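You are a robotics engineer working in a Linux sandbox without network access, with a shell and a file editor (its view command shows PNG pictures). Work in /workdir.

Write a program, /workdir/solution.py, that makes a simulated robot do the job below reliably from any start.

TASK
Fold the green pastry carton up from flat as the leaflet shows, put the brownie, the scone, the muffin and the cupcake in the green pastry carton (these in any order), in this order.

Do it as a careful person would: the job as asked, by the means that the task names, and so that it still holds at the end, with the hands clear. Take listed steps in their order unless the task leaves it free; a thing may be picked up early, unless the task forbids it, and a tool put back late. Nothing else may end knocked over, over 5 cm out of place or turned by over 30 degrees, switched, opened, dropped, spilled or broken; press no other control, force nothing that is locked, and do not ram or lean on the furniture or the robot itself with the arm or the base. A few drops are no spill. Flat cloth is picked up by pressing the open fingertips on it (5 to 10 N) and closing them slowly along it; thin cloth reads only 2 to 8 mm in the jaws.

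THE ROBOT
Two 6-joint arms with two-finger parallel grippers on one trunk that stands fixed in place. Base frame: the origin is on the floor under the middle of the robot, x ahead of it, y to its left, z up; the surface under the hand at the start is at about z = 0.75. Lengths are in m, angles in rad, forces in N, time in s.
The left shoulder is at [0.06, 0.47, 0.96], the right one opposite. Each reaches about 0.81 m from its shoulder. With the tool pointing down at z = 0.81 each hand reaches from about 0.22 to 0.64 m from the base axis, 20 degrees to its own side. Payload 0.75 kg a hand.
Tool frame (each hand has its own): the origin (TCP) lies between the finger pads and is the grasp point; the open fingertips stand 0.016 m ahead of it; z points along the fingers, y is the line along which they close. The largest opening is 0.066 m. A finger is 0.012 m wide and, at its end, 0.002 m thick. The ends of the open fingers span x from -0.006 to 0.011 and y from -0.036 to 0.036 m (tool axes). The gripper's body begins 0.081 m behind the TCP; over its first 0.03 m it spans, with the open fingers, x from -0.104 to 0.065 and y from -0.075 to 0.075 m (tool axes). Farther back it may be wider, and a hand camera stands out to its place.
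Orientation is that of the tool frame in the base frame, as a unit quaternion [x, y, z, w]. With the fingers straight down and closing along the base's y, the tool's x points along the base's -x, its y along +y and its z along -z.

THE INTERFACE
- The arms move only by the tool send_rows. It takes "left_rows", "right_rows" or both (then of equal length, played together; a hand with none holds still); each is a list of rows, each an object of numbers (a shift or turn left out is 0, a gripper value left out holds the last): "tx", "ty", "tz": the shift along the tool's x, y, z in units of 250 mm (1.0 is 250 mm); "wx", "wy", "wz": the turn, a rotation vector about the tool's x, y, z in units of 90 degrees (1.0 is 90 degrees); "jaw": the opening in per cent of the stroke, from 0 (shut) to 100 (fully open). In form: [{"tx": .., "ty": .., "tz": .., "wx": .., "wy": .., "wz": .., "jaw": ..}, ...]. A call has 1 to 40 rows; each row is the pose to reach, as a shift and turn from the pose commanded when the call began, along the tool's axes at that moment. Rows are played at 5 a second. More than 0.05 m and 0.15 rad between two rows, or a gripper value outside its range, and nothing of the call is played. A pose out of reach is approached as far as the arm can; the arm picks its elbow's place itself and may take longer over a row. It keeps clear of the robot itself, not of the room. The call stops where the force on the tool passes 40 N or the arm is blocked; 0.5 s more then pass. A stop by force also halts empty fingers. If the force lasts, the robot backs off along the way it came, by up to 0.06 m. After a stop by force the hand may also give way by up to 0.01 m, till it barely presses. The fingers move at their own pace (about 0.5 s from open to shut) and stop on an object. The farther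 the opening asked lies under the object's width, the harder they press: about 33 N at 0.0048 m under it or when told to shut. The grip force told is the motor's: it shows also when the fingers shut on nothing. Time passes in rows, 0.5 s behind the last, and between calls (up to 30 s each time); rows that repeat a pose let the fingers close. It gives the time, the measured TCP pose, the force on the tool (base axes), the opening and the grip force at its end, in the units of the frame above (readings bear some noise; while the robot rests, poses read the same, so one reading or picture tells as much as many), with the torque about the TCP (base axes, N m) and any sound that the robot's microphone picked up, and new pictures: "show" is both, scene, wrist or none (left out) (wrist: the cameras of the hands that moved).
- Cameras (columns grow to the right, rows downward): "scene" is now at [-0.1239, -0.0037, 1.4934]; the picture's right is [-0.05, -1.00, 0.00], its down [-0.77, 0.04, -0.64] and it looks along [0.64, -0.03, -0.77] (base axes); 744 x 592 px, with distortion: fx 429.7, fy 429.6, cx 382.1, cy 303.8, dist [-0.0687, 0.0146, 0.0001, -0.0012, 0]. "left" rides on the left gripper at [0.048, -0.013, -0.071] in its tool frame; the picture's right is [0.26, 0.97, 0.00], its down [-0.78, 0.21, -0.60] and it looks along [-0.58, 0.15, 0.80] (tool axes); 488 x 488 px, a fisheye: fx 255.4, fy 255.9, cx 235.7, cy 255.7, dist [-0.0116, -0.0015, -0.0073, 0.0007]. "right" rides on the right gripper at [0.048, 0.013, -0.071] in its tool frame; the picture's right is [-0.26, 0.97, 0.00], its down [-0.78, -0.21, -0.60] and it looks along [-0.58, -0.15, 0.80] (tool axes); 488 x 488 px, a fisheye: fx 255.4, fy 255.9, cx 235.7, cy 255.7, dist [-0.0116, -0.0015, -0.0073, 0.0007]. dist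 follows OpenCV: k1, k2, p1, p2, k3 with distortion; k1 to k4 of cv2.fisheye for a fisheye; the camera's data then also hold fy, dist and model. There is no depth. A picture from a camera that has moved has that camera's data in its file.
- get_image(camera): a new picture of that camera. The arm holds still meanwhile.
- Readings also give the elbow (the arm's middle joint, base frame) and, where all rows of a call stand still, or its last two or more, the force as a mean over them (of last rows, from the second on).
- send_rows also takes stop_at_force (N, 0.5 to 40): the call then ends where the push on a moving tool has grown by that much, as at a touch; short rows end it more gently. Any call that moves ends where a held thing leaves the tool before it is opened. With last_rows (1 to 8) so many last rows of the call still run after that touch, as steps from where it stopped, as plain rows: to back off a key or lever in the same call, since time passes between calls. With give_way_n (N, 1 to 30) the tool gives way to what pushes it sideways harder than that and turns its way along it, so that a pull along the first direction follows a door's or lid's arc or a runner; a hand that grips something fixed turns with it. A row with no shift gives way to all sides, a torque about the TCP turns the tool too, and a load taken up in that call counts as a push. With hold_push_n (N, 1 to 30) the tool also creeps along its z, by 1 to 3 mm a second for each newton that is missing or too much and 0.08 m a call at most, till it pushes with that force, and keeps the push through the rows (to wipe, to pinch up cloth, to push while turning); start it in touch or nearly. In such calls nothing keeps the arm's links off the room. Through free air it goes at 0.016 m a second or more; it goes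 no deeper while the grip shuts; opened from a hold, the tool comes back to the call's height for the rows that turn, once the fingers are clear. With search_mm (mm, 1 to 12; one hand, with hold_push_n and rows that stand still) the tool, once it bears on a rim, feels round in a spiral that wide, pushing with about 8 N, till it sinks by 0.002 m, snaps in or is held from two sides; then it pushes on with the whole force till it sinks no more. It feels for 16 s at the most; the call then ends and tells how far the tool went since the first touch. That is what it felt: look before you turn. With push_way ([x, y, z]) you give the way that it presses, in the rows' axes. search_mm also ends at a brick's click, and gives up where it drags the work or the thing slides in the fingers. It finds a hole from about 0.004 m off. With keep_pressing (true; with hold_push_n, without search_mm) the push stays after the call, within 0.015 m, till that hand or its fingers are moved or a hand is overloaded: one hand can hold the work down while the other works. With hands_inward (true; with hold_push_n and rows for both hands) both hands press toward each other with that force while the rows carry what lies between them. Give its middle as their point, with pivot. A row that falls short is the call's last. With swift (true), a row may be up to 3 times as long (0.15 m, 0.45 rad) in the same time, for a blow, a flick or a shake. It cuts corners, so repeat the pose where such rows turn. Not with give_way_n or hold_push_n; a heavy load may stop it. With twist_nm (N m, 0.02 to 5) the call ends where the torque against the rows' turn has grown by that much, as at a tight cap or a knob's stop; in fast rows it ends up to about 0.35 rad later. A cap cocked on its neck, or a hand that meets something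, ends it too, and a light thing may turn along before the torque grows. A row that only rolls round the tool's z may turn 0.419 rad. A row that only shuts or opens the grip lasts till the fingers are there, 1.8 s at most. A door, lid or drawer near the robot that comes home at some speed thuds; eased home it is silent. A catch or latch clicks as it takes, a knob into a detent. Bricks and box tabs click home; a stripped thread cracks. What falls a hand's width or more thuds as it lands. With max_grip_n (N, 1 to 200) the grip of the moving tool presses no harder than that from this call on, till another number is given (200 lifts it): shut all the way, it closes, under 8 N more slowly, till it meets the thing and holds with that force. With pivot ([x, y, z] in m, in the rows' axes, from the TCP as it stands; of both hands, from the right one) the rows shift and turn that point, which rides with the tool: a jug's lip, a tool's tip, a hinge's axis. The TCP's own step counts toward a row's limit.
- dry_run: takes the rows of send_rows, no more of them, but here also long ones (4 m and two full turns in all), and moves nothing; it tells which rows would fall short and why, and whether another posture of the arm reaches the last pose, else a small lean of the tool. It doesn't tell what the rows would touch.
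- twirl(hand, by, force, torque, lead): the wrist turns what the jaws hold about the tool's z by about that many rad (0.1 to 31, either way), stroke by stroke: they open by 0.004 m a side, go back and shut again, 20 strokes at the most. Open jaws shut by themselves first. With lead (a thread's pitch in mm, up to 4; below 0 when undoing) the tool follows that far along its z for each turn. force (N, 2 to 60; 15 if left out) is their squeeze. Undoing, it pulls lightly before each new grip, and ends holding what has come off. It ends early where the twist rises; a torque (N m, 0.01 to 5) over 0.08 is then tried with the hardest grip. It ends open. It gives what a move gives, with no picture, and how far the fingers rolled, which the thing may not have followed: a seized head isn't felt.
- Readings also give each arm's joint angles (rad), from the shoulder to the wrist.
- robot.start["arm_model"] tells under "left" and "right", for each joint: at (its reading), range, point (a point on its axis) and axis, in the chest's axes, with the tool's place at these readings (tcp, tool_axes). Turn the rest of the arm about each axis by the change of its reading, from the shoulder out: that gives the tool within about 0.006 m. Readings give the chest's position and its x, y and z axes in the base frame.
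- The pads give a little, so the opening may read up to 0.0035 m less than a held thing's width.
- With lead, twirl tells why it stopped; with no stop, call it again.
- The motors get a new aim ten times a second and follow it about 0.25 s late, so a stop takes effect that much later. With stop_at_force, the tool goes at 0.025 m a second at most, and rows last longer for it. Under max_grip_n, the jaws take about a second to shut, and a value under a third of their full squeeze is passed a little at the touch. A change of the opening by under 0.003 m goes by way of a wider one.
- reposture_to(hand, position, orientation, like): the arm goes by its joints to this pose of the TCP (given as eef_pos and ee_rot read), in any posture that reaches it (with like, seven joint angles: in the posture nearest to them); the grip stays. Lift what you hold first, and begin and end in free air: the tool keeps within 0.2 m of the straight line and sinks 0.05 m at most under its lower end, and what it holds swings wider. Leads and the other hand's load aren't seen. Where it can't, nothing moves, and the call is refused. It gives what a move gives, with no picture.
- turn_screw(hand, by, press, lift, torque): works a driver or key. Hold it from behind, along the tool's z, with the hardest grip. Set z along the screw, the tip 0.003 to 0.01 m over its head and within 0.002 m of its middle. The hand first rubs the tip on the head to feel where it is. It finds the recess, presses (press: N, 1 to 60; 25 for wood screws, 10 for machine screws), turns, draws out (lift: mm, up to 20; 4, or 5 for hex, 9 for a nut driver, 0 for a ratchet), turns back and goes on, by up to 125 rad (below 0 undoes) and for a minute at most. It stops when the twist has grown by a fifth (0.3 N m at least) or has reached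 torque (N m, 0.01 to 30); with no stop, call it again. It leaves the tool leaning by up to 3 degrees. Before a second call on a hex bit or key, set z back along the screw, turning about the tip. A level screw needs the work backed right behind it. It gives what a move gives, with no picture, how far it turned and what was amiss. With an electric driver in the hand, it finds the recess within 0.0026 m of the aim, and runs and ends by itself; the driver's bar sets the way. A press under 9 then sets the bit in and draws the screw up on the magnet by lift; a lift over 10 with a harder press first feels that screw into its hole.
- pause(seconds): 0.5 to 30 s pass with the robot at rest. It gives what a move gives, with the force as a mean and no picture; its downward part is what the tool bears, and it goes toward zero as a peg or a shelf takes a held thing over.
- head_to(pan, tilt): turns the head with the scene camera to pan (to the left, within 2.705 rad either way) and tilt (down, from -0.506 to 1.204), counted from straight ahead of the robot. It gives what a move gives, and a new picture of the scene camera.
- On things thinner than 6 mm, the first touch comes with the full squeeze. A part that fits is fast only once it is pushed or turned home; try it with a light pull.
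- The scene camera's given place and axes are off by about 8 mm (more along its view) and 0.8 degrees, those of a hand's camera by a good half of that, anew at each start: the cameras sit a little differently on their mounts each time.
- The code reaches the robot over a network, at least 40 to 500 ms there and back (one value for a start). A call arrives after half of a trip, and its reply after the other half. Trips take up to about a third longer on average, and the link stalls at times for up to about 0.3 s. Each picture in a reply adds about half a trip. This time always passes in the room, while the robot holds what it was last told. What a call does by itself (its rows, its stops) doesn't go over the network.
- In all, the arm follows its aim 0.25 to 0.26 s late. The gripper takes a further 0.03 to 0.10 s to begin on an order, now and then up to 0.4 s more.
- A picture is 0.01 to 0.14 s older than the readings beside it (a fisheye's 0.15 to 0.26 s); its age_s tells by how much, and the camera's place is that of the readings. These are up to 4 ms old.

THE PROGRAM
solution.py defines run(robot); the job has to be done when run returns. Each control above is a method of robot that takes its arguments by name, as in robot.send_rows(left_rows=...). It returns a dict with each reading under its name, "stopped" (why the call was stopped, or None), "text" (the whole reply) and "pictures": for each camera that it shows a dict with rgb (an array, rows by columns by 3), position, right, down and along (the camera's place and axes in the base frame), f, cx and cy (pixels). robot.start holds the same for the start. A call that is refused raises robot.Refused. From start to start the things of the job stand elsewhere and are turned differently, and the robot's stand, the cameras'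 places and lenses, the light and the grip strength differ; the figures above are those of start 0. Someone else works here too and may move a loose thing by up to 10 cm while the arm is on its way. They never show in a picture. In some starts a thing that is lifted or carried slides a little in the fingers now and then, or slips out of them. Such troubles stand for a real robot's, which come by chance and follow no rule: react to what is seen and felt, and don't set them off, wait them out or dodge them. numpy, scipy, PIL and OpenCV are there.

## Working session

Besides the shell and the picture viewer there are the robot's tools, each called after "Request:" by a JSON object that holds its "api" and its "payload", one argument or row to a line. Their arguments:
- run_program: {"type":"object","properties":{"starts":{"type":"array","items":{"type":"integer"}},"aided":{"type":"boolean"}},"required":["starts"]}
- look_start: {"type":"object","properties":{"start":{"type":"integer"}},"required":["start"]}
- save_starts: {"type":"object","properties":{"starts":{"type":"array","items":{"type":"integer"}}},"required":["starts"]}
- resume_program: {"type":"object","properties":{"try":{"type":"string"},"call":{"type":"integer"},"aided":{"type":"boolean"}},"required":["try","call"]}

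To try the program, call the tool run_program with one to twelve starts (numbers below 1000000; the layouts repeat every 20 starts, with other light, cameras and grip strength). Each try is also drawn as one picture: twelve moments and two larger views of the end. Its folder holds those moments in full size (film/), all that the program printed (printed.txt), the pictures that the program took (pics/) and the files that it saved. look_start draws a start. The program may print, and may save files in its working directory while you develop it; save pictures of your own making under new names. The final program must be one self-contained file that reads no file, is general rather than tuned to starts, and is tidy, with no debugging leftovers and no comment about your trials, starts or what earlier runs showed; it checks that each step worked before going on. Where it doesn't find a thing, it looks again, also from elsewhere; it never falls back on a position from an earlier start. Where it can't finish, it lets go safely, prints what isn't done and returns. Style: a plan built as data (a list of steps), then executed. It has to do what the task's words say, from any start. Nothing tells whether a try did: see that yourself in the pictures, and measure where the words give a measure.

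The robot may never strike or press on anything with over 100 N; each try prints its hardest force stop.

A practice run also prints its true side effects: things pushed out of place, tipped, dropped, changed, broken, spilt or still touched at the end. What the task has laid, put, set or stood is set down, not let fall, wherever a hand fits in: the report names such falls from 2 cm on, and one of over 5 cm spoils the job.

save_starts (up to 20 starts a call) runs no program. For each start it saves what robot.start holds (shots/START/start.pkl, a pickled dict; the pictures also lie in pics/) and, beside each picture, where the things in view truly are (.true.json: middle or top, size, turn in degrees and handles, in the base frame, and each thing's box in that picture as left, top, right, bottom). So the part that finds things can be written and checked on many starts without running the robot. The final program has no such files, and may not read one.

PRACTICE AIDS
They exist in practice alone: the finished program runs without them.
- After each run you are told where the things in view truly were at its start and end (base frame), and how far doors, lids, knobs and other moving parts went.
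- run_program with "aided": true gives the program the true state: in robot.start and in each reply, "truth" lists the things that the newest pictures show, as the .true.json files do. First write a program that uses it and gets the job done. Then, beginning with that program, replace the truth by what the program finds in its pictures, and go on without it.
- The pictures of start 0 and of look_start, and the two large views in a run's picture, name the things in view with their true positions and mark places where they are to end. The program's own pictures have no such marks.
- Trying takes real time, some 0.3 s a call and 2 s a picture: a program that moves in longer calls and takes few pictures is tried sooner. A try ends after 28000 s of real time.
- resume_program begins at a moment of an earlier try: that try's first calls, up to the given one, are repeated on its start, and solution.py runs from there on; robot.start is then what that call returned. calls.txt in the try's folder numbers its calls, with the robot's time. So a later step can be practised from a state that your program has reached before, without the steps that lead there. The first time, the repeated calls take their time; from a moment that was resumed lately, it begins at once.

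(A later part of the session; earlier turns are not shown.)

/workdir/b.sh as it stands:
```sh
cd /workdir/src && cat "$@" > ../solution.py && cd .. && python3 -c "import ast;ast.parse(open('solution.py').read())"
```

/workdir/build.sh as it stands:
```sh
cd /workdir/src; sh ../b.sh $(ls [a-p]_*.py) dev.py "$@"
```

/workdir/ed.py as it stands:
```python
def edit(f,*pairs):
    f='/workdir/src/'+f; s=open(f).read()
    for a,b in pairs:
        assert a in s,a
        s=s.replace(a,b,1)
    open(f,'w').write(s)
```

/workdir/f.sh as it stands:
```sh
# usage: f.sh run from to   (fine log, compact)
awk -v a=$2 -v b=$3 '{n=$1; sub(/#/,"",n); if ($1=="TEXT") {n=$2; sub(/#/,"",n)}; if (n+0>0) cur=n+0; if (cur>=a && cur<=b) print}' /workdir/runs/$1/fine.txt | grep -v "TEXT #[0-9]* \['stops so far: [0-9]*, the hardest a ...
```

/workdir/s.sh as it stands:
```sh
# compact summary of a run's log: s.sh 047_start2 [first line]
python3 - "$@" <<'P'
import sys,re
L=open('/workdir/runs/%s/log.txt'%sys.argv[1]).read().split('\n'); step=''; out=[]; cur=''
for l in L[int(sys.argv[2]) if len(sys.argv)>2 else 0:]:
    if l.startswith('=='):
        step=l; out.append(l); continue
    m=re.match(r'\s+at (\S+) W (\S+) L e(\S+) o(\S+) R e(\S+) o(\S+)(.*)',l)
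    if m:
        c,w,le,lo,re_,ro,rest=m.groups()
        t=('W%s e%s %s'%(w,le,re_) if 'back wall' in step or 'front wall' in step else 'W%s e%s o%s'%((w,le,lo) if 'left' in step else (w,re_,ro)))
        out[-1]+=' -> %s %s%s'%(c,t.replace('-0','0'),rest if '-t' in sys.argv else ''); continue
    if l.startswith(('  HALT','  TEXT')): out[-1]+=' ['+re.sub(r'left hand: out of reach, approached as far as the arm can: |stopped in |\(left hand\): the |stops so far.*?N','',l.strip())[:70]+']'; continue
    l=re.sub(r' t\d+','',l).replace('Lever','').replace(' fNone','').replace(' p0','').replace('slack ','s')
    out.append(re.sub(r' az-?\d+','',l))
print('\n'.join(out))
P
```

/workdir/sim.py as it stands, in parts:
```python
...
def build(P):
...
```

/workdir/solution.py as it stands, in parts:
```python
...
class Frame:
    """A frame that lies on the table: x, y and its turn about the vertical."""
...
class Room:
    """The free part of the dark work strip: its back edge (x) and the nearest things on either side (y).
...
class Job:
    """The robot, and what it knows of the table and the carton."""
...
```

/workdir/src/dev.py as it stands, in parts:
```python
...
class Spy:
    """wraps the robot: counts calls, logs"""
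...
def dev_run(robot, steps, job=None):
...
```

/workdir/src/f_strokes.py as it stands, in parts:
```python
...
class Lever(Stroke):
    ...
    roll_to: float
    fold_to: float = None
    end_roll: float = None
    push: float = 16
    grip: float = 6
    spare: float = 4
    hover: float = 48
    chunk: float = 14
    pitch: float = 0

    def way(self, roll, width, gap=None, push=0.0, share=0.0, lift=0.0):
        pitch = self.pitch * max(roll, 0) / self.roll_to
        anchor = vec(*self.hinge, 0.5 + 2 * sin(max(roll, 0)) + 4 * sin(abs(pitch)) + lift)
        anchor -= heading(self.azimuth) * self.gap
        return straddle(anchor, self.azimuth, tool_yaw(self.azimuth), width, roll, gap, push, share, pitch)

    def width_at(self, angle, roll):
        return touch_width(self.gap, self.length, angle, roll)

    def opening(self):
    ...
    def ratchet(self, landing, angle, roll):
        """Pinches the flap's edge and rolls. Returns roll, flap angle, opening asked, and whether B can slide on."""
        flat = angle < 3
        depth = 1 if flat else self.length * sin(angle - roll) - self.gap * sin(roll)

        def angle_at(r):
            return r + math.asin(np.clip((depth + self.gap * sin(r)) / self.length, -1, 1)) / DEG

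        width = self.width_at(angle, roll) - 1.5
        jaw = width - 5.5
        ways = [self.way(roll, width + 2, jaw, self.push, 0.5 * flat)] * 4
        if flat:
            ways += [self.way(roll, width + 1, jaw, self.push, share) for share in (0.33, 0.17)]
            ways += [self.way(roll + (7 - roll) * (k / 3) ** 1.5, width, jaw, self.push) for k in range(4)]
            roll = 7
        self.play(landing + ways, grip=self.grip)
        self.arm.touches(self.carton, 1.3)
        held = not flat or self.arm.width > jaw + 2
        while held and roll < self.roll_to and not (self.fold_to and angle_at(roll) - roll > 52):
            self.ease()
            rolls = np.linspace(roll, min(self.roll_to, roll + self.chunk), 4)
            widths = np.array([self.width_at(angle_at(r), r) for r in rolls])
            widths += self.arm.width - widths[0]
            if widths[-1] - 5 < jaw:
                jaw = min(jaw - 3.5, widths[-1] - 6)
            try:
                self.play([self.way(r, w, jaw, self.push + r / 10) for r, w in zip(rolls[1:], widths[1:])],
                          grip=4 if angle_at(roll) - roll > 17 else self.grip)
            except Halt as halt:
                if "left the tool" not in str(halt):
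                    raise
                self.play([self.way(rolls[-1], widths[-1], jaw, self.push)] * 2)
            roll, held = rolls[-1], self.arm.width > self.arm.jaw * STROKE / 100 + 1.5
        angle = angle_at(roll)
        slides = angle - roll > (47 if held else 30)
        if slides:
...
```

```bash
cd /workdir; sh f.sh 047_start0 364 386 200; sh s.sh 047_start8 | tail -14 | cut -c1-170;  sh f.sh 047_start8 352 375 200
```

```text
 #364 n14 t933 [18.9 -84.4 111.4] [-47.1 -84.2 111.4] w66.0 g0 F-4,6,0 W 86/86 L e74/76 o0/?/? R e85/84 o52/3/59 c3,-1,-0
 at 328,221,-1 W 86/86 L e74/76 o0/?/? R e85/84 o52/3/59 tip16.1
== roll the right end over and lock it #364 t933 real 1405
 #364 t933 RollOver slack 70
 #365 n10 t936 [-21.3 -153.2 95.2] [20.5 -118 83.3] w56.0 g0 F-7,6,1 W 86/86 L e74/76 o?/?/? R e85/84 o52/3/59 c0,-0,-0
 #366 n2 t937 [-21.2 -153.7 88.4] [20.9 -118.7 76.4] w56.0 g0 F-0,-1,4 W 86/86 L e74/? o?/?/? R e85/84 o52/3/59 c0,-0,-0
 #367 n22 t942 [-23 -100.5 46.6] [18.6 -65.4 32.4] w56.3 g1 F3,-5,4 W 87/87 L e74/76 o?/?/? R e89/89 o84/7/111 c-1,1,0
 #368 n17 t947 [-24.9 -76.7 20.8] [22.4 -52.4 3.2] w56.0 g0 F6,-5,-4 W 86/87 L e74/76 o0/?/? R e89/89 o87/20/120 c-3,-2,-1
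 #369 n22 t952 [21.7 -109.8 18.6] [21.8 -72.1 18.7] w37.7 g0 F7,-8,-5 W 86/85 L e74/76 o?/?/? R e82/82 o42/12/74 c12,-36,10
 #370 n5 t954 [20 -104.5 13.9] [20.1 -84.7 14] w19.8 g0 F-5,6,3 W 86/85 L e74/76 o?/?/? R e82/82 o42/12/74 c12,-36,10
 #371 n12 t957 [20.1 -98.6 7.6] [20.1 -98.6 7.6] w0.0 g24 F2,-0,3 W 86/85 L e74/76 o?/?/? R e82/82 o42/12/74 c12,-36,10
 #372 n13 t960 [18 -94.4 0.7] [18 -94.4 0.7] w0.0 g23 F-3,4,16 W 86/85 L e74/76 o?/?/? R e82/82 o42/12/74 c12,-36,10
 #373 n4 t962 [17.8 -94.6 1.1] [17.8 -94.6 1.1] w0.0 g24 F-4,6,3 W 86/85 L e74/76 o?/?/? R e82/82 o42/12/74 c12,-36,10
 #374 n2 t963 [18.5 -95 1.2] [18.5 -95 1.2] w0.0 g23 F2,-5,8 W 86/85 L e74/76 o?/?/? R e82/82 o42/12/74 c12,-36,10
 #375 n2 t964 [17.7 -95.1 1] [17.7 -95.1 1] w0.0 g23 F2,-7,8 W 86/85 L e74/76 o?/?/? R e82/82 o42/12/74 c12,-36,10
 #376 n2 t966 [17.2 -94.9 0.7] [17.2 -94.9 0.7] w0.0 g24 F5,-7,6 W 86/85 L e74/76 o?/?/? R e82/82 o42/12/74 c12,-36,10
 #377 n11 t969 [21 -116.2 84.8] [21.2 -60.2 85] w56.0 g0 F0,-1,-4 W 85/85 L e74/76 o0/?/? R e82/82 o41/12/73 c12,-37,10
 #378 n9 t971 [18.2 -85.4 109.7] [-47.8 -84.5 109.9] w66.0 g0 F6,-8,-2 W 85/85 L e74/76 o0/?/? R e82/82 o41/12/73 c12,-37,10
 at 340,185,9 W 85/85 L e74/76 o0/?/? R e82/82 o41/12/73 tip16.1
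 #378 t971 RollOver slack 65
 #379 n9 t974 [-20.5 -154.6 95.1] [21.1 -119.1 82.9] w56.0 g0 F-8,8,0 W 85/85 L e?/? o?/?/? R e82/82 o41/12/73 c-0,-0,0
 #380 n2 t975 [-20.4 -154.4 81.5] [21.5 -119.3 69.4] w56.0 g0 F2,-2,5 W 85/85 L e?/? o?/?/? R e82/82 o41/12/73 c-0,-0,0
 #381 n22 t981 [-22.1 -105.9 57.2] [19.6 -72.1 43.3] w55.4 g0 F5,-9,6 W 88/88 L e74/? o?/?/? R e125/125 o54/17/104 c-1,21,-0
 TEXT #382 ['stopped in row 10 (left hand): the force on the tool passed its limit at 47 N (the readings are from after the stop); the commanded pose is now the measured one']
 #382 n17 t983 [-26.8 -97.4 60.3] [19.7 -71.1 43.8] w55.9 g0 F-3,4,1 W 88/88 L e74/76 o?/?/? R e118/118 o55/15/106 c0,21,-1
 HALT stopped in row 10 (left hand): the force on the tool passed 
 #383 n4 t985 [-35.8 -99.3 62.9] [19.2 -68.4 43.9] w65.8 g0 F1,1,-4 W 87/87 L e74/76 o?/?/? R e86/86 o55/16/104 c1,19,0
 #384 n2 t986 [-35.9 -100.3 79.5] [19 -69.4 60.6] w65.8 g0 F0,-1,-6 W 86/86 L e74/76 o?/?/? R e85/85 o55/13/80 c2,19,0
 #385 n3 t988 [-35 -101.8 144.5] [19.9 -70.8 125.7] w65.8 g0 F0,-1,-6 W 86/86 L e74/76 o?/?/? R e85/85 o55/13/74 c2,19,0
 #386 n13 t991 [21.6 -86.3 109.9] [-44.2 -86 109.6] w65.8 g0 F-1,3,2 W 86/86 L e74/76 o?/?/? R e85/85 o55/13/74 c2,19,0
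 at 338,203,9 W 86/86 L e74/76 o?/?/? R e85/85 o55/13/74 tip16.1
FAILED Unfinished('the flap does not stay up')
end #386 t991 real 1477
 #311 (0,-101 gap18 a24 r34 f104) s41 -> 465,219,-0 W77/76 e75/74 o33/3/71
 #318 (0,-101 gap21 a33 r34 f105) s46 -> 465,220,-0 W73/72 e76/75 o52/3/63
== stand the back wall upright #326 t806 real 1268
 #326 Carry(409,196,0 -1) s103 -> 412,194,-1 W73/84 e77/72 76/82
 #331 (61,0 gap22 a73 r6 f91) s29 -> 408,194,-1 W85/84 e77/72 83/82
== stand the front wall upright #338 t841 real 1315
 #338 (-61,0 gap22 a84 r6 f91) s44 -> 411,193,-1 W85/84 e77/72 83/82
 #345 (-61,0 gap22 a84 r6 f99) s46 -> 413,193,-1 W85/84 e77/72 83/82
== roll the right end over and lock it #352 t877 real 1361
 #352 RollOver s42 [HALT row 10 force on the tool passed] -> 415,207,-1 W86/84 e84/83 o52/3/72
 #360 RollOver s59 [HALT row 16 force on the tool passed] -> 415,213,-3 W86/84 e84/83 o52/3/72
FAILED Unfinished('the flap does not stay up')
end #368 real 1412

 #352 n14 t877 [18.9 -84 112.3] [-47.1 -83.4 112.4] w66.0 g0 F-9,10,-0 W 85/84 L e77/72 o0/?/? R e83/82 o46/3/63 c2,-1,0
 at 413,193,-1 W 85/84 L e77/72 o0/?/? R e83/82 o46/3/63 tip18.5
== roll the right end over and lock it #352 t877 real 1361
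 #352 t877 RollOver slack 42
 #353 n10 t880 [-21.1 -157.8 93.7] [21 -122.7 81.8] w56.1 g0 F-12,11,1 W 85/84 L e77/? o?/?/? R e83/82 o46/3/63 c-0,0,0
 #354 n2 t881 [-20.5 -158.9 85.7] [21.6 -123.8 73.7] w56.1 g0 F2,-3,3 W 85/84 L e?/? o?/?/? R e83/82 o46/3/63 c-0,0,0
 #355 n22 t886 [-23 -108.8 57.9] [18.8 -75 44.1] w55.5 g0 F8,-10,7 W 88/88 L e77/72 o?/?/? R e124/124 o57/7/113 c-2,14,-0
 TEXT #356 ['stopped in row 10 (left hand): the force on the tool passed its limit at 46 N (the readings are from after the stop); the commanded pose is now the measured one']
 #356 n17 t888 [-25.6 -99.5 60.7] [20.5 -73.7 44.7] w55.2 g0 F-4,4,1 W 89/89 L e77/72 o?/?/? R e135/135 o60/7/113 c0,14,-0
 HALT stopped in row 10 (left hand): the force on the tool passed 
 #357 n4 t890 [-34.6 -103.4 64.6] [20.4 -72.3 45.3] w66.0 g0 F5,-3,-4 W 86/85 L e77/72 o?/?/? R e86/86 o60/6/111 c2,14,-1
 #358 n2 t891 [-36.3 -102.8 79.8] [18.6 -71.8 60.5] w66.0 g0 F-1,0,-5 W 86/85 L e77/72 o?/?/? R e86/85 o60/5/90 c2,15,-0
 #359 n3 t892 [-35.4 -103.7 146.5] [19.8 -73.1 127.3] w66.0 g0 F-1,0,-4 W 86/84 L e77/72 o?/?/? R e84/83 o52/3/72 c2,15,-0
 #360 n13 t896 [20.7 -84.6 111.9] [-45.3 -84.6 111.9] w66.0 g0 F4,-3,2 W 86/84 L e77/72 o?/?/? R e84/83 o52/3/72 c2,15,-0
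 at 415,207,-1 W 86/84 L e77/72 o?/?/? R e84/83 o52/3/72 tip18.5
 #360 t896 RollOver slack 59
 #361 n10 t899 [-21.2 -147 93.1] [20.6 -111.6 80.8] w56.1 g0 F-10,8,0 W 86/84 L e77/? o?/?/? R e84/83 o52/3/72 c0,0,0
 #362 n2 t900 [-19.8 -147.7 85.6] [22.3 -112.6 73.5] w56.1 g0 F0,-2,4 W 86/84 L e?/? o?/?/? R e84/83 o52/3/72 c0,0,0
 #363 n22 t905 [-22.7 -105.6 54.3] [18.8 -71.4 40.7] w55.5 g0 F7,-8,5 W 87/92 L e77/72 o?/?/? R e88/127 o76/7/109 c-2,5,-1
 TEXT #364 ['stopped in row 16 (left hand): the force on the tool passed its limit at 46 N (the readings are from after the stop); the commanded pose is now the measured one']
 #364 n17 t909 [-24.3 -90.2 55.7] [21.3 -69 40.8] w52.5 g0 F-6,4,2 W 87/86 L e77/72 o?/?/? R e88/88 o78/6/108 c1,5,-1
 HALT stopped in row 16 (left hand): the force on the tool passed 
 #365 n4 t910 [-35.9 -96.7 62.5] [19.9 -70.6 44.4] w64.2 g0 F8,-5,-5 W 86/85 L e77/72 o?/?/? R e87/87 o71/6/107 c0,6,-2
 #366 n2 t911 [-36.9 -96 77.5] [18.8 -69.8 59.3] w64.2 g0 F-1,2,-6 W 86/85 L e77/72 o?/?/? R e85/84 o53/3/74 c0,6,-2
 #367 n3 t913 [-37.4 -96.5 144.3] [18.6 -71 126] w64.2 g0 F-1,1,-4 W 86/84 L e77/72 o?/?/? R e84/83 o52/3/72 c0,6,-2
 #368 n13 t916 [17.8 -86.3 111.9] [-46.4 -86.1 111.8] w64.2 g0 F-6,7,0 W 86/84 L e77/72 o?/?/? R e84/83 o52/3/72 c0,6,-2
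 at 415,213,-3 W 86/84 L e77/72 o?/?/? R e84/83 o52/3/72 tip18.5
FAILED Unfinished('the flap does not stay up')
end #368 t916 real 1412
```

```bash
cd /workdir; ls runs | tr '\n' ' '; for r in 036 037; do for d in runs/${r}_*; do echo; echo $d; tail -25 $d/log.txt | cut -c1-190; done; done
```

```text
002_start19 003_start8 004_start12 005_start12 006_start12 007_start12 008_start12 009_start12 010_start12 011_start12 012_start12 013_start12 014_start12 015_start12 016_start12 017_start12 018_start12 019_start12 020_start12 021_start12 022_start12 023_start12 024_start12 025_start12 026_start12 027_start12 028_start12 029_start12 030_start12 031_start12 032_start12 033_start12 034_start12 035_start12 036_start12 037_start12 038_start12 039_start12 040_start12 041_start12 042_start12 043_start12 044_start0 044_start1 044_start15 044_start18 044_start3 044_start9 045_start2 046_start0 046_start10 046_start2 046_start8 047_start0 047_start10 047_start2 047_start8 
runs/036_start12
  up     #24 [90/43/125/90/90/88/86] A -15,27 t1 r0 w11.2 g1 F-2,1,-6 c-2,-3,8 y-1
G 11
  grip   #25 [91/54/126/90/90/88/86] A -13,28 t-0 r0 w5.6 g11 F2,-1,0 c0,-8,14 y-1
  push   #26 [91/54/126/90/90/88/86] A -11,23 t3 r0 w5.6 g11 F1,-1,3 c-3,-6,9 y-1
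  push   #27 [91/54/126/90/90/88/86] A -10,18 t5 r1 w5.6 g11 F1,-2,4 c-6,-4,2 y-1
  push   #28 [91/54/125/90/90/88/86] A -10,16 t6 r1 w5.6 g11 F0,-2,11 c-6,-4,1 y-1
  push   #29 [91/55/125/90/90/88/86] A -10,16 t5 r1 w5.6 g11 F0,-0,17 c-6,-4,1 y-1
  ease   #30 [91/55/124/90/90/88/86] A -10,16 t5 r1 w5.6 g11 F-4,3,3 c-6,-4,1 y-1
  up     #31 [91/43/129/90/90/88/86] A -14,28 t1 r0 w9.0 g2 F-2,-0,-5 c-2,-5,7 y-1
G 15
  grip   #32 [91/53/126/90/90/88/86] A -13,28 t0 r0 w5.3 g12 F0,-0,-0 c0,-7,14 y-1
  push   #33 [91/53/126/90/90/88/86] A -10,21 t5 r1 w5.3 g13 F1,-1,3 c-6,-4,5 y0
  push   #34 [91/54/126/90/90/88/86] A -9,17 t6 r1 w5.3 g13 F-0,1,10 c-7,-3,1 y-1
  push   #35 [91/55/125/90/90/88/86] A -9,16 t6 r1 w5.6 g13 F0,-0,18 c-7,-3,1 y-1
  push   #36 [91/55/124/90/90/88/86] A -9,13 t7 r1 w5.9 g14 F0,1,21 c-7,-3,1 y-1
  ease   #37 [91/55/124/90/90/88/86] A -9,13 t7 r1 w5.6 g13 F-1,0,0 c-7,-3,1 y-1
  grip   #38 [91/55/124/90/90/88/86] A -9,13 t6 r1 w5.3 g21 F-2,2,-0 c-7,-4,1 y-1
  roll   #39 [91/55/125/90/90/88/86] A -10,14 t3 r-4 w5.3 g21 F7,-7,0 c-4,-5,9 y-1
  roll   #40 [91/54/125/90/90/88/86] A -9,14 t3 r-9 w5.3 g21 F8,-5,0 c-4,-4,17 y-1
  roll   #41 [91/54/125/90/90/88/86] A -10,14 t3 r-14 w5.3 g22 F7,-4,-0 c-5,-5,26 y-1
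  roll   #42 [91/54/125/90/90/88/86] A -10,16 t5 r1 w5.3 g21 F-6,6,3 c-6,-4,3 y-1
  let    #43 [90/45/128/90/90/88/86] A -13,16 t2 r0 w9.0 g2 F-4,4,0 c-4,-4,1 y-1
  let    #44 [88/38/115/89/89/88/86] A -18,16 t2 r1 w20.1 g0 F0,0,-0 c-3,1,1 y-1
  left   #45 [57/30/77/87/?/88/86] A -19,85 t1 r0 w19.8 g0 F-1,1,-5 c-2,6,1 y-1
calls 45

runs/037_start12
  down   #6 [58/10/108/87/89/88/85] A -18,46 t-2 r7 w51.5 g0 F-6,6,4 c-1,-0,1 y0
  lev    #7 [68/10/108/88/87/88/86] A -25,43 t-1 r12 w51.5 g0 F-7,6,3 c-2,-0,1 y0
  lev    #8 [76/10/107/88/88/88/86] A -32,40 t-1 r12 w51.5 g0 F-6,6,3 c-2,-1,1 y0
  lev    #9 [83/10/107/89/89/88/86] A -38,37 t-2 r12 w51.5 g0 F-7,7,2 c-2,-1,1 y0
  lev    #10 [87/10/105/89/89/88/86] A -42,36 t-2 r12 w51.8 g1 F-6,7,3 c-2,-1,1 y0
B [-4.  47.6]
  land   #11 [91/12/104/90/90/88/86] A -45,35 t-1 r11 w52.1 g2 F-6,6,11 c-2,-1,1 y0
  turn   #12 [84/12/118/89/89/88/86] A -45,25 t-2 r18 w51.5 g1 F-6,7,5 c-2,-1,1 y0
  turn   #13 [84/12/119/89/89/88/86] A -45,19 t-2 r23 w51.5 g0 F-7,8,4 c-2,-1,1 y0
  turn   #14 [85/12/120/89/89/88/86] A -44,14 t-2 r26 w51.5 g0 F-9,7,4 c-2,-0,1 y0
  turn   #15 [82/10/116/89/88/88/86] A -42,11 t-2 r27 w51.8 g0 F-9,7,5 c-1,5,1 y1
  turn   #16 [82/11/114/89/88/88/85] A -42,11 t-4 r27 w51.2 g0 F-9,7,5 c3,6,1 y2
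  turn   #17 [82/11/115/89/88/88/85] A -40,10 t-6 r26 w51.2 g0 F-7,4,6 c10,8,1 y6
  turn   #18 [83/11/116/89/88/88/84] A -39,11 t-7 r24 w51.2 g0 F-9,6,6 c17,11,1 y9
  press  #19 [85/11/116/89/89/88/84] A -39,9 t-8 r24 w50.8 g0 F-7,2,7 c17,11,1 y9
  press  #20 [88/12/119/?/?/88/82] A -40,7 t-9 r24 w50.8 g0 F-5,1,8 c18,12,1 y9
  let    #21 [61/6/79/?/?/88/82] A -40,30 t-4 r32 w51.5 g0 F8,-8,-4 c15,17,1 y8
  left   #22 [56/6/71/87/83/88/82] A -41,67 t-4 r32 w51.5 g0 F-1,1,-6 c15,17,1 y8
calls 22
```

```bash
cd /workdir; tail -32 runs/043_*/log.txt | cut -c1-200; grep -n "def " lib6_latch.py | head -40
```

```text
  press  #12 [91/19/102/90/90/88/86] A -45,30 t-2 r15 w57.3 g4 F-7,7,16 c-2,-1,1 y0
         [ 23.5 -33.4  28.6] [-19.7  -0.4  46.6]
  press  #13 [90/92/71/90/90/88/86] A -45,23 t-2 r19 w56.7 g3 F-5,6,15 c-2,-1,1 y0
         [ 24.3 -32.8  22.2] [-19.7  -3.6  42.8]
  press  #14 [89/96/66/90/90/88/86] A -43,22 t-4 r22 w57.3 g4 F-5,8,18 c-2,-1,1 y0
         [ 26.4 -30.4  22.2] [-19.4  -3.   43. ]
  press  #15 [89/100/62/90/89/88/86] A -43,20 t-4 r25 w57.7 g4 F-4,10,22 c-2,-1,1 y0
         [ 26.9 -30.1  22.2] [-19.7  -3.2  42.8]
  lift   #16 [84/63/71/89/89/88/86] A -39,25 t-7 r26 w55.5 g0 F-9,6,3 c1,0,1 y0
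         [ 25.8 -27.7  22.8] [-12.8  -0.1  51.6]
  swing  #17 [84/57/77/89/89/88/86] A -30,21 t-16 r18 w55.5 g0 F8,-7,-5 c1,3,1 y0
         [ 25.4 -28.1  20.9] [ 7.6 21.3 39. ]
  swung  #18 [83/56/76/89/89/88/86] A -28,23 t-25 r0 w55.5 g0 F6,-6,-4 c2,5,1 y0
         [ 26.  -28.1  22.5] [24.9 27.4 22.7]
  near   #19 [83/55/77/89/89/88/86] A -28,23 t-25 r0 w38.1 g0 F-8,6,2 c1,7,1 y0
  sq     #20 [88/66/89/89/89/88/86] A -17,17 t-25 r-0 w20.1 g0 F2,-4,3 c2,1,1 y0
  light  #21 [90/73/107/90/90/88/86] A -4,15 t-26 r0 w6.2 g3 F7,-5,-3 c2,2,1 y-1
  push   #22 [90/76/105/90/90/88/86] A -4,15 t-26 r-0 w6.2 g4 F4,-4,4 c2,2,1 y-1
  push   #23 [90/76/104/90/90/88/86] A -3,13 t-24 r0 w6.5 g4 F-2,1,7 c1,3,1 y0
  push   #24 [90/77/103/90/90/88/86] A -3,12 t-24 r0 w6.5 g4 F-3,1,8 c1,3,1 y0
  grip   #25 [90/77/103/90/90/88/86] A -2,11 t-24 r0 w5.9 g8 F-2,1,8 c1,3,1 y0
  push   #26 [90/81/99/90/90/88/86] A -3,11 t-24 r0 w6.2 g8 F-1,0,13 c1,3,1 y0
  push   #27 [90/84/97/90/90/88/86] A -3,7 t-24 r0 w6.2 g8 F3,-3,13 c1,3,1 y0
  push   #28 [90/85/95/90/90/88/86] A -2,4 t-23 r0 w6.2 g9 F-0,-1,13 c-0,4,1 y0
  grip   #29 [90/86/95/90/90/88/86] A -0,3 t-21 r1 w5.3 g21 F0,-1,1 c-1,5,1 y0
  TEXT ['heard: click, click']
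  roll   #30 [91/87/94/90/90/88/86] A 1,3 t-20 r3 w5.6 g21 F-6,7,7 c-2,7,1 y0
  roll   #31 [91/87/94/90/90/88/86] A 2,2 t-20 r6 w5.9 g21 F-6,7,9 c-2,7,1 y0
  roll   #32 [91/87/94/90/90/88/86] A -2,2 t-20 r9 w6.8 g21 F-5,7,10 c-0,3,1 y1
  let    #33 [89/87/94/90/90/88/86] A -38,25 t-25 r0 w55.8 g0 F-1,2,-5 c-0,1,1 y-1
  left   #34 [89/87/94/90/?/88/86] A -39,83 t-24 r0 w55.8 g0 F-0,2,-6 c-0,1,1 y-1
calls 34
1:def oblique(sv,side,A,B,pitch,flip,N=0,share=1,spare=0):
9:def close_end(g,sv,side=1,flip=1,r=33,w=56,drag=8,da0=35):
13:    def atB(B,da,dz,p,N=0,share=1): return oblique(sv,side,(tB+math.sqrt(w*w-da*da-dz*dz),B[0]-da,B[1]-dz),(tB,*B),p,flip,N,share)
14:    def atA(A,da,dz,p,N=0): return atB(A+[da,dz],da,dz,p,N,0)
15:    def where():
29:    def about(da,dz,p,N=0,share=0): return oblique(sv,side,A,A+[-math.sqrt(max(0,w*w-da*da-dz*dz)),da,dz],p,flip,N,share)
```

```bash
cd /workdir; cat lib6_latch.py; head -24 runs/043_*/log.txt | cut -c1-140; grep -n "TIP" lib1.py lib2.py kin.py | head
```

```text
def oblique(sv,side,A,B,pitch,flip,N=0,share=1,spare=0):
    """finger tips at (t,a,z) of an end wall"""
    C=lambda x: np.array([side*x[0],sv*(x[1]+100.8),x[2]],float)
    a,b=C(A),C(B); w=np.linalg.norm(b-a); d=(b-a)/w
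    e0=np.cross(d,UP)*side*sv; e0/=np.linalg.norm(e0); n0=np.cross(d,e0); n0*=np.sign(n0[2])
    e=e0*cosd(pitch)+n0*sind(pitch); n=n0*cosd(pitch)-e0*sind(pitch)
    x=-e*flip; R=np.array([x,np.cross(-n,x),-n]).T
    return (a+b)/2e3,R,pct(max(0,w+spare)),[0,0,-N],(a+(b-a)*share)*1e-3
def close_end(g,sv,side=1,flip=1,r=33,w=56,drag=8,da0=35):
    n=endnames(sv); s=Sec(g,(0,sv*100.8),90*sv,n); alpha,b=ang(g,n[0]),beta(g,n); tB=-18
    K=lambda a: 46.8*np.array([cosd(a+1),sind(a+1)])+[0,0.75]
    tip=lambda a,phi: K(a)+r*np.array([-cosd(phi),-sind(phi)])+0.75*np.array([-sind(phi),cosd(phi)])
    def atB(B,da,dz,p,N=0,share=1): return oblique(sv,side,(tB+math.sqrt(w*w-da*da-dz*dz),B[0]-da,B[1]-dz),(tB,*B),p,flip,N,share)
    def atA(A,da,dz,p,N=0): return atB(A+[da,dz],da,dz,p,N,0)
    def where():
        p,R=g.tip('left'); y=R[:,1]*np.sign(R[:,1]@[-side,sv,0])
        print('        ',*[np.round([x[0]*side,x[1]*sv-100.8,x[2]],1) for x in (p*1e3-y*s.w()/2,p*1e3+y*s.w()/2)])
    phi0=alpha+b-180; A0=tip(alpha,phi0)+[4,0]
    s.over(atA(A0+[2,8],da0,12,0),90); rows=[]
    for k in np.linspace(0,1,7): rows.append(atA(tip(alpha+2*k,phi0*(1-k)-4*k)+[4*(1-k),0],da0,12+2*k,0,k))
    s.run(rows,'down')
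    for a,phi in ((65,2),(72,9),(78,16),(83,24)):
        A=tip(max(a,alpha),phi); sh=drag*min(1,(a-58)/22); s.run([atA(A-[sh,0],da0,14,3,3)]*2,'lev')
    B=tip(83,24)+[da0-drag,14]; where()
    s.run([atB(B-[0,1],da0,14,3,N) for N in (5,8,8)],'land'); where()
    for da,dz,p,N,inw,down in ((32,18,5,13,0,1),(29,21,9,15,1,2),(27,21,14,15,2,3.5),(27,21,19,15,3,4.5)):
        s.run([atB(B-[inw,down],da,dz,p,N)]*2,'press'); where()
    t=tB+math.sqrt(w*w-27**2-21**2); A=np.array([t,B[0]-3-27,B[1]-4.5-21])
    def about(da,dz,p,N=0,share=0): return oblique(sv,side,A,A+[-math.sqrt(max(0,w*w-da*da-dz*dz)),da,dz],p,flip,N,share)
    s.run([about(27,23,16,8,1),about(27,26,12,3,1),about(28,29,8),about(28,29,8)],'lift'); where()
    s.run([about(34,29,5),about(40,28,2),about(46,24,0),about(50,18,0),about(50,18,0)],'swing'); where()
    s.run([about(53,12,0),about(55.3,6,0),about(55.99,0,0),about(55.99,0,0)],'swung'); where()
    pose=lambda a,z,b,N,spare=0: oblique(sv,side,(t,a,z),(t,b,z),0,flip,N,0.3,spare)
    s.run([pose(A[1],A[2],A[1]+k,1) for k in (50,44,38)]+[pose(A[1],A[2],A[1]+38,1)],'near')
    s.run([pose(-5.3-30*cosd(phi),45-30*sind(phi),b,2) for phi,b in ((48,3),(57,1.5),(64,1),(70,0.75),(70,0.75))],'sq')
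    s.run([pose(-5.3-29*cosd(phi),45-29*sind(phi),0.75,2,-12) for phi in (76,82,88,90,90,90,90,90)],'light',max_grip_n=3)
    for z,N in ((15,4),(14,6),(13,8)): s.run([pose(-5.3,z,0.75,N,-6)]*2,'push')
    s.run([pose(-5.3,13,0.75,8,-6)]*4,'grip',max_grip_n=9)
    for z,N in ((12,14),(11,18),(9,20)): s.run([pose(-5.3,z,0.75,N,-6)]*2,'push')
    s.run([pose(-5.3,10,0.75,12,-6)]*4,'grip',max_grip_n=200)
    for ro in (3,6,9): s.run([oblique(sv,side,(t,-5.3,10-ro*0.105),(t,0.75,10),0,flip,15,0,-9)]*2,'roll')
    s.run([pose(-5.3,11,0.75,0,-6)]+[pose(-5.3-k*0.7,11+k*0.3,0.75+k*0.3,0) for k in (4,12,24,36,50,50)],'let'); s.rise(85)
  down   #6 [58/10/108/87/88/88/85] A -18,47 t-1 r9 w55.5 g0 F-6,6,4 c-1,-0,1 y0
  lev    #7 [66/10/108/88/87/88/86] A -24,43 t-0 r12 w55.5 g0 F-7,6,4 c-2,-1,1 y0
  lev    #8 [76/10/107/88/88/88/86] A -32,41 t-0 r12 w55.5 g0 F-6,6,2 c-2,-1,1 y0
  lev    #9 [82/10/106/89/89/88/86] A -38,38 t-1 r12 w55.5 g0 F-8,7,4 c-2,-1,1 y0
  lev    #10 [87/10/107/89/89/88/86] A -41,35 t-1 r12 w55.5 g0 F-6,7,3 c-2,-1,1 y0
         [ 21.9 -31.1  33.7] [-19.1   3.6  47.8]
  land   #11 [91/12/102/90/90/88/86] A -45,35 t-1 r11 w56.4 g2 F-6,7,12 c-2,-1,1 y0
         [ 22.4 -34.8  33.4] [-19.4   0.3  47.3]
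  press  #12 [91/19/102/90/90/88/86] A -45,30 t-2 r15 w57.3 g4 F-7,7,16 c-2,-1,1 y0
         [ 23.5 -33.4  28.6] [-19.7  -0.4  46.6]
  press  #13 [90/92/71/90/90/88/86] A -45,23 t-2 r19 w56.7 g3 F-5,6,15 c-2,-1,1 y0
         [ 24.3 -32.8  22.2] [-19.7  -3.6  42.8]
  press  #14 [89/96/66/90/90/88/86] A -43,22 t-4 r22 w57.3 g4 F-5,8,18 c-2,-1,1 y0
         [ 26.4 -30.4  22.2] [-19.4  -3.   43. ]
  press  #15 [89/100/62/90/89/88/86] A -43,20 t-4 r25 w57.7 g4 F-4,10,22 c-2,-1,1 y0
         [ 26.9 -30.1  22.2] [-19.7  -3.2  42.8]
  lift   #16 [84/63/71/89/89/88/86] A -39,25 t-7 r26 w55.5 g0 F-9,6,3 c1,0,1 y0
         [ 25.8 -27.7  22.8] [-12.8  -0.1  51.6]
  swing  #17 [84/57/77/89/89/88/86] A -30,21 t-16 r18 w55.5 g0 F8,-7,-5 c1,3,1 y0
         [ 25.4 -28.1  20.9] [ 7.6 21.3 39. ]
  swung  #18 [83/56/76/89/89/88/86] A -28,23 t-25 r0 w55.5 g0 F6,-6,-4 c2,5,1 y0
         [ 26.  -28.1  22.5] [24.9 27.4 22.7]
  near   #19 [83/55/77/89/89/88/86] A -28,23 t-25 r0 w38.1 g0 F-8,6,2 c1,7,1 y0
  sq     #20 [88/66/89/89/89/88/86] A -17,17 t-25 r-0 w20.1 g0 F2,-4,3 c2,1,1 y0
lib2.py:1:TIP=np.array([-0.004,0.0,0.016])
lib2.py:14:        P,Q=s.world(p,R); q=ik(h,P-Q@TIP,Q); assert q is not None,(h,p); return q-s.dq[h]
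lib2.py:16:        P,Q=fk(h,q+s.dq[h]); return Rz(-s.psi)@(P+Q@TIP-s.o),Rz(-s.psi)@Q
```

```bash
cd /workdir; short(){ sed -E 's/ t[0-9]+ / /; s/ L e[^ ]+ o[^ ]+ R e[^ ]+ o[^ ]+//' | grep -v "^ at\|TEXT"; }; sh f.sh 047_start0 35 82 200 | short | awk '/Lever|Drag/||/ g[1-9]/'
```

```text
 #35 Lever(61,0 az0 gap22 a17 r34 f125 p0) slack 18
 #38 n14 [41.4 1.2 1] [103.3 0.8 4.8] w62.0 g5 F1,-2,20 W 17/-0 c0,0,0
 #39 n3 [42 1.2 1.3] [99.6 2.1 15] w59.2 g5 F6,-2,17 W 32/-0 c0,0,0
 #40 n3 [44 2.2 1.3] [94 5.6 22.8] w54.5 g8 F9,-3,17 W 45/-0 c-1,-1,0
 #41 n3 [42.8 4.4 1.9] [82.6 8.8 26.3] w46.9 g8 F8,-0,23 W 42/0 c-13,1,1
 #43 Lever(61,0 az0 gap22 a21 r34 f126 p0) slack 3
 #46 n14 [39.9 1.1 0.8] [102.5 1 4.6] w62.7 g6 F2,-2,18 W 21/0 c0,0,0
 #47 n3 [42.9 0.5 2.2] [98.5 2 15.7] w57.3 g8 F3,3,16 W 37/0 c0,-0,0
 #48 n3 [42.7 2.1 1.8] [87.9 5.8 21.3] w49.4 g7 F9,-2,17 W 45/0 c-8,0,2
 #49 n3 [43.8 2.6 2.3] [82.5 7.5 25.8] w45.5 g3 F11,-4,26 W 51/0 c-12,-1,3
 #51 Drag(301,124,11 ) slack 13
 #55 Lever(61,0 az0 gap23 a23 r34 f128 p0) slack 27
 #58 n14 [40.4 2.6 1.4] [101.1 2.7 5.1] w60.8 g7 F-1,4,23 W 23/0 c0,0,0
 #59 n3 [41.5 2.9 1.7] [97 4.5 15.2] w57.1 g3 F5,2,17 W 40/0 c0,0,0
 #60 n3 [42.5 3.7 1.9] [89.7 7.5 22.3] w51.5 g8 F9,2,19 W 54/0 c-3,-0,0
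 #61 n3 [42.8 3.8 2.9] [81.4 8.6 26.3] w45.4 g3 F12,-2,25 W 60/0 c-9,-1,1
 #63 Lever(61,0 az0 gap25 a29 r34 f131 p0) slack 18
 #66 n14 [37 1.1 1.2] [98.8 0.5 5.1] w61.9 g6 F5,-4,17 W 29/0 c1,-0,-0
 #67 n3 [41 1.9 1.6] [93.5 3 14.2] w54.0 g6 F7,-1,13 W 45/0 c-1,-0,0
 #68 n3 [42.1 2.6 2.3] [85.3 6 20.8] w47.1 g8 F12,-4,19 W 59/0 c-5,-0,1
 #73 Lever(61,0 az0 gap26 a31 r34 f132 p0) slack 2
 #76 n14 [36.8 1 1.8] [98.3 0.6 5.5] w61.7 g7 F1,2,20 W 31/0 c0,0,-0
 #77 n3 [38.8 1.9 1.1] [92.2 3.3 13.8] w54.9 g7 F5,-0,14 W 47/0 c-1,0,-0
 #80 n4 [35.6 2.3 3.6] [52.5 4 13.8] w19.8 g3 F6,2,24 W 115/0 c-8,-1,1
```

```bash
cd /workdir; head -3 runs/047_start0/calls.txt; sed -n '35,36p' runs/047_start0/calls.txt | cut -c1-150; head -2 runs/043_start12/calls.txt | cut -c1-150;  tail -1 runs/043_start12/calls.txt | cut -c1-150
cat > res.sh <<'E'
# res.sh 047_start0 35 "python body using job"  -> solution.py that goes on from look_0035.pkl
python3 - "$@" <<'P'
import sys,pickle,base64,glob
run,call,body=sys.argv[1],int(sys.argv[2]),sys.argv[3]
s=pickle.load(open(glob.glob('/workdir/runs/%s/*_%04d.pkl'%(run,call))[0],'rb'))
for k in ('picture','before'): s.pop(k,None)
open('/workdir/src/xr.py','w').write("STATE=%r\n%s\n"%(base64.b64encode(pickle.dumps(s)).decode(),body))
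P
sh /workdir/build.sh xr.py
E
cat >> src/dev.py <<'E'
def resumed(robot):
    import base64
    s = pickle.loads(base64.b64decode(STATE)); spy = Spy(robot); spy.calls = s['calls']; job = spy.job = Job(spy)
    spy.truth.update(s['known']); spy.fresh = s['truth']
    spy.map = s['map'] and tuple(Frame(*f) for f in s['map'])
    job.carton, job.angles, job.room, job.latched, job.viewed = Frame(*s['carton']), s['angles'], Room(*s['room']), s['latched'], s.get('side')
    for k, a in s['arms'].items():
        for n, v in a.items(): setattr(job.arms[k], n, v)
    return job
def go_on(robot, steps): dev_run(robot, steps, resumed(robot))
E
grep -n "Job.measure" src/dev.py; cat ed.py
```

```text
1 1.4 s reposture_to
2 3.8 s reposture_to
3 5.2 s head_to
35 93.2 s send_rows
36 95.6 s send_rows
1 2.0 s send_rows
2 5.6 s send_rows
308 672.4 s send_rows
def edit(f,*pairs):
    f='/workdir/src/'+f; s=open(f).read()
    for a,b in pairs:
        assert a in s,a
        s=s.replace(a,b,1)
    open(f,'w').write(s)
```

```bash
cd /workdir; python3 - <<'E'
from ed import edit
edit('f_strokes.py',
("""        jaw = width - 5.5
""","""        jaw = width - 5.5 - self.travel
"""),
("""                          grip=4 if angle_at(roll) - roll > 17 else self.grip)""",
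"""                          grip=float(np.interp(rolls.mean(), (8, 22), (self.grip - 2, 1))))"""),
("""    pitch: float = 0

    def way(self, roll""","""    pitch: float = 0
    travel: float = 0

    def way(self, roll"""))
E
sh res.sh 047_start0 35 "
class Try(RaiseWall):
    tries=2
    def strokes(self,a,t): return [replace(s,travel=16,grip=5) for s in RaiseWall.strokes(self,a,t)]
def run(robot): go_on(robot,[Try(BACK)])"
```

```text
(no output)
```

Request:
{"api": "resume_program", "payload": {
  "try": "047_start0",
  "call": 35,
  "aided": true
}}

```text
start 0: the program ran to its end; ended at 114 s after 8 calls; force stops 0; side effects: none; picture: runs/048_start0/film.png
truly, at the start (base frame, m): green pastry carton middle [0.287, 0.125, 0.751], turned -83.0 degrees; brownie middle [0.363, -0.296, 0.767], turned -105.0 degrees; green pastry carton inside top [0.291, 0.126, 0.752], turned -83.0 degrees; scone middle [0.276, -0.274, 0.77], turned -95.0 degrees; muffin middle [0.299, -0.187, 0.776], turned -90.0 degrees; cupcake middle [0.386, -0.209, 0.78], turned -100.0 degrees; sponge middle [0.53, -0.32, 0.766]; green pastry carton right outer wall middle [0.303, 0.004, 0.751], turned to 0.0 degrees (shut 90.0, open 0.0); green pastry carton right wall top middle [0.306, -0.019, 0.751], turned to 0.0 degrees (shut 90.0, open 0.0); green pastry carton right inner wall middle [0.308, -0.041, 0.751], turned to 0.0 degrees (shut 90.0, open 0.0); green pastry carton right front ear middle [0.223, -0.008, 0.751], turned to 0.0 degrees (shut 90.0, open 0.0); green pastry carton right back ear middle [0.383, 0.012, 0.751], turned to 0.0 degrees (shut 90.0, open 0.0); green pastry carton front wall middle [0.206, 0.115, 0.751], turned to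 0.0 degrees (shut 90.0, open 0.0); green pastry carton back wall middle [0.369, 0.136, 0.751], turned to 0.0 degrees (shut 90.0, open 0.0); marker pen middle [0.53, -0.22, 0.759], turned -2.0 degrees; steel platter middle [0.331, -0.242, 0.755], turned -105.0 degrees
truly, at the end (base frame, m): green pastry carton middle [0.257, 0.118, 0.751], turned -81.0 degrees; brownie middle [0.363, -0.296, 0.767], turned -105.0 degrees; green pastry carton inside top [0.261, 0.118, 0.752], turned -81.0 degrees; scone middle [0.276, -0.274, 0.77], turned -95.0 degrees; muffin middle [0.299, -0.187, 0.776], turned -90.0 degrees; cupcake middle [0.386, -0.209, 0.78], turned -100.0 degrees; green pastry carton back wall middle [0.337, 0.13, 0.758], turned to 19.5 degrees (shut 90.0, open 0.0); green pastry carton right back ear middle [0.354, 0.006, 0.757], turned to -0.2 degrees (shut 90.0, open 0.0); green pastry carton right outer wall middle [0.275, -0.003, 0.751], turned to 0.3 degrees (shut 90.0, open 0.0); green pastry carton left back ear middle [0.315, 0.252, 0.765], turned to 17.2 degrees (shut 90.0, open 0.0); green pastry carton front wall middle [0.176, 0.106, 0.751], turned to 0.2 degrees (shut 90.0, open 0.0); green pastry carton right wall top middle [0.279, -0.026, 0.751], turned to -0.1 degrees (shut 90.0, open 0.0); green pastry carton left outer wall middle [0.239, 0.238, 0.751], turned to 0.7 degrees (shut 90.0, open 0.0); green pastry carton right inner wall middle [0.282, -0.048, 0.751], turned to -0.1 degrees (shut 90.0, open 0.0); green pastry carton left wall top middle [0.235, 0.262, 0.752], turned to 0.6 degrees (shut 90.0, open 0.0); green pastry carton right front ear middle [0.196, -0.018, 0.751], turned to 0.4 degrees (shut 90.0, open 0.0)
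truly, parts that move: green pastry carton right outer wall turns from 90 (shut) to 0 (open) degrees: 0 at the start, -0.8 to 1 on the way, 0.3 at the end; green pastry carton right wall top turns from 90 (shut) to 0 (open) degrees: 0 at the start, -0.1 to 0 on the way, -0.1 at the end; green pastry carton right inner wall turns from 90 (shut) to 0 (open) degrees: 0 at the start, -0.1 to 0 on the way, -0.1 at the end; green pastry carton right front ear turns from 90 (shut) to 0 (open) degrees: 0 at the start, 0 to 0.4 on the way, 0.4 at the end; green pastry carton right back ear turns from 90 (shut) to 0 (open) degrees: 0 at the start, -0.3 to 0 on the way, -0.2 at the end; green pastry carton front wall turns from 90 (shut) to 0 (open) degrees: 0 at the start, 0 to 0.2 on the way, 0.2 at the end; green pastry carton back wall turns from 90 (shut) to 0 (open) degrees: 0 at the start, 0 to 43 on the way, 19.5 at the end; green pastry carton left outer wall turns from 90 (shut) to 0 (open) degrees: 0 at the start, 0 to 8.2 on the way, 0.7 at the end
```

```bash
cd /workdir; cat > g.sh <<'E'
# g.sh run from to [w|L|R] : fine log, only calls in touch, shortened
sh /workdir/f.sh $1 $2 $3 220 | grep -v "^ at\|TEXT.*stops so far" | sed -E 's/ t[0-9]+ / /' | case ${4:-w} in w) sed -E 's/ L e([^ ]+) o[^ ]+ R e([^ ]+) o[^ ]+/ e\1 \2/';; L) sed -E 's/ L e/ e/; s/ R e[^ ]+ o[^ ]+//';; R) sed -E 's/ L e[^ ]+ o[^ ]+ R e/ e/';; esac | cut -c1-150
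E
sh g.sh 048_start0 35 60; cat runs/048_start0/calls.txt | tail -3
```

```text
 #35 Lever(61,0 az0 gap22 a17 r34 f125 p0) slack 18
 #36 n7 [39.2 1 83.5] [105.1 0.9 86.8] w66.0 g0 F0,-3,3 W 17/0 e18/? -0/? c0,0,0
 #37 n4 [39.7 1.5 48.8] [105.6 1.4 52.1] w66.0 g0 F0,-1,4 W 17/0 e18/? -0/? c0,0,0
 #38 n14 [41.5 1.7 0.6] [102.8 1.5 4.4] w61.4 g7 F-2,2,19 W 17/-0 e18/? -0/? c0,0,0
 #39 n3 [42.7 1.6 1.7] [99.7 3.1 15.4] w58.6 g4 F6,1,16 W 32/-0 e18/? -0/? c0,0,0
 #40 n3 [45.7 1.9 2] [94.4 5.9 23.1] w53.3 g0 F7,-1,17 W 43/0 e18/? -0/? c-2,-1,0
 #41 n3 [46.4 4.4 2] [83.2 8.7 24.4] w43.3 g0 F10,-3,21 W 43/0 e17/? -0/? c-13,-1,2
 #42 n14 [39.6 0.8 79.2] [104.5 1.4 91.1] w66.0 g0 F-0,-1,-6 W 20/0 e17/? -0/? c-19,-2,1
 #43 n9 [39.5 18.4 112.6] [40.1 -47.6 112.6] w66.0 g0 F-1,0,-4 W 20/0 e17/? -0/0 c-19,-2,1
Traceback (most recent call last):
 File "solution.py", line 1442, in dev_run
 try: step.carry_out(job)
 ~~~~~~~~~~~~~~^^^^^
 File "solution.py", line 1220, in carry_out
 job.look(*self.side)
 ~~~~~~~~^^^^^^^^^^^^
 File "solution.py", line 1150, in look
 self.measure(self.arm.reply["pictures"]["left"], su, sv)
 ^^^^^^^^^^^^
AttributeError: 'Job' object has no attribute 'measure'

end #43 real 32
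41 107.4 s send_rows
42 111.0 s send_rows
43 113.7 s send_rows
```

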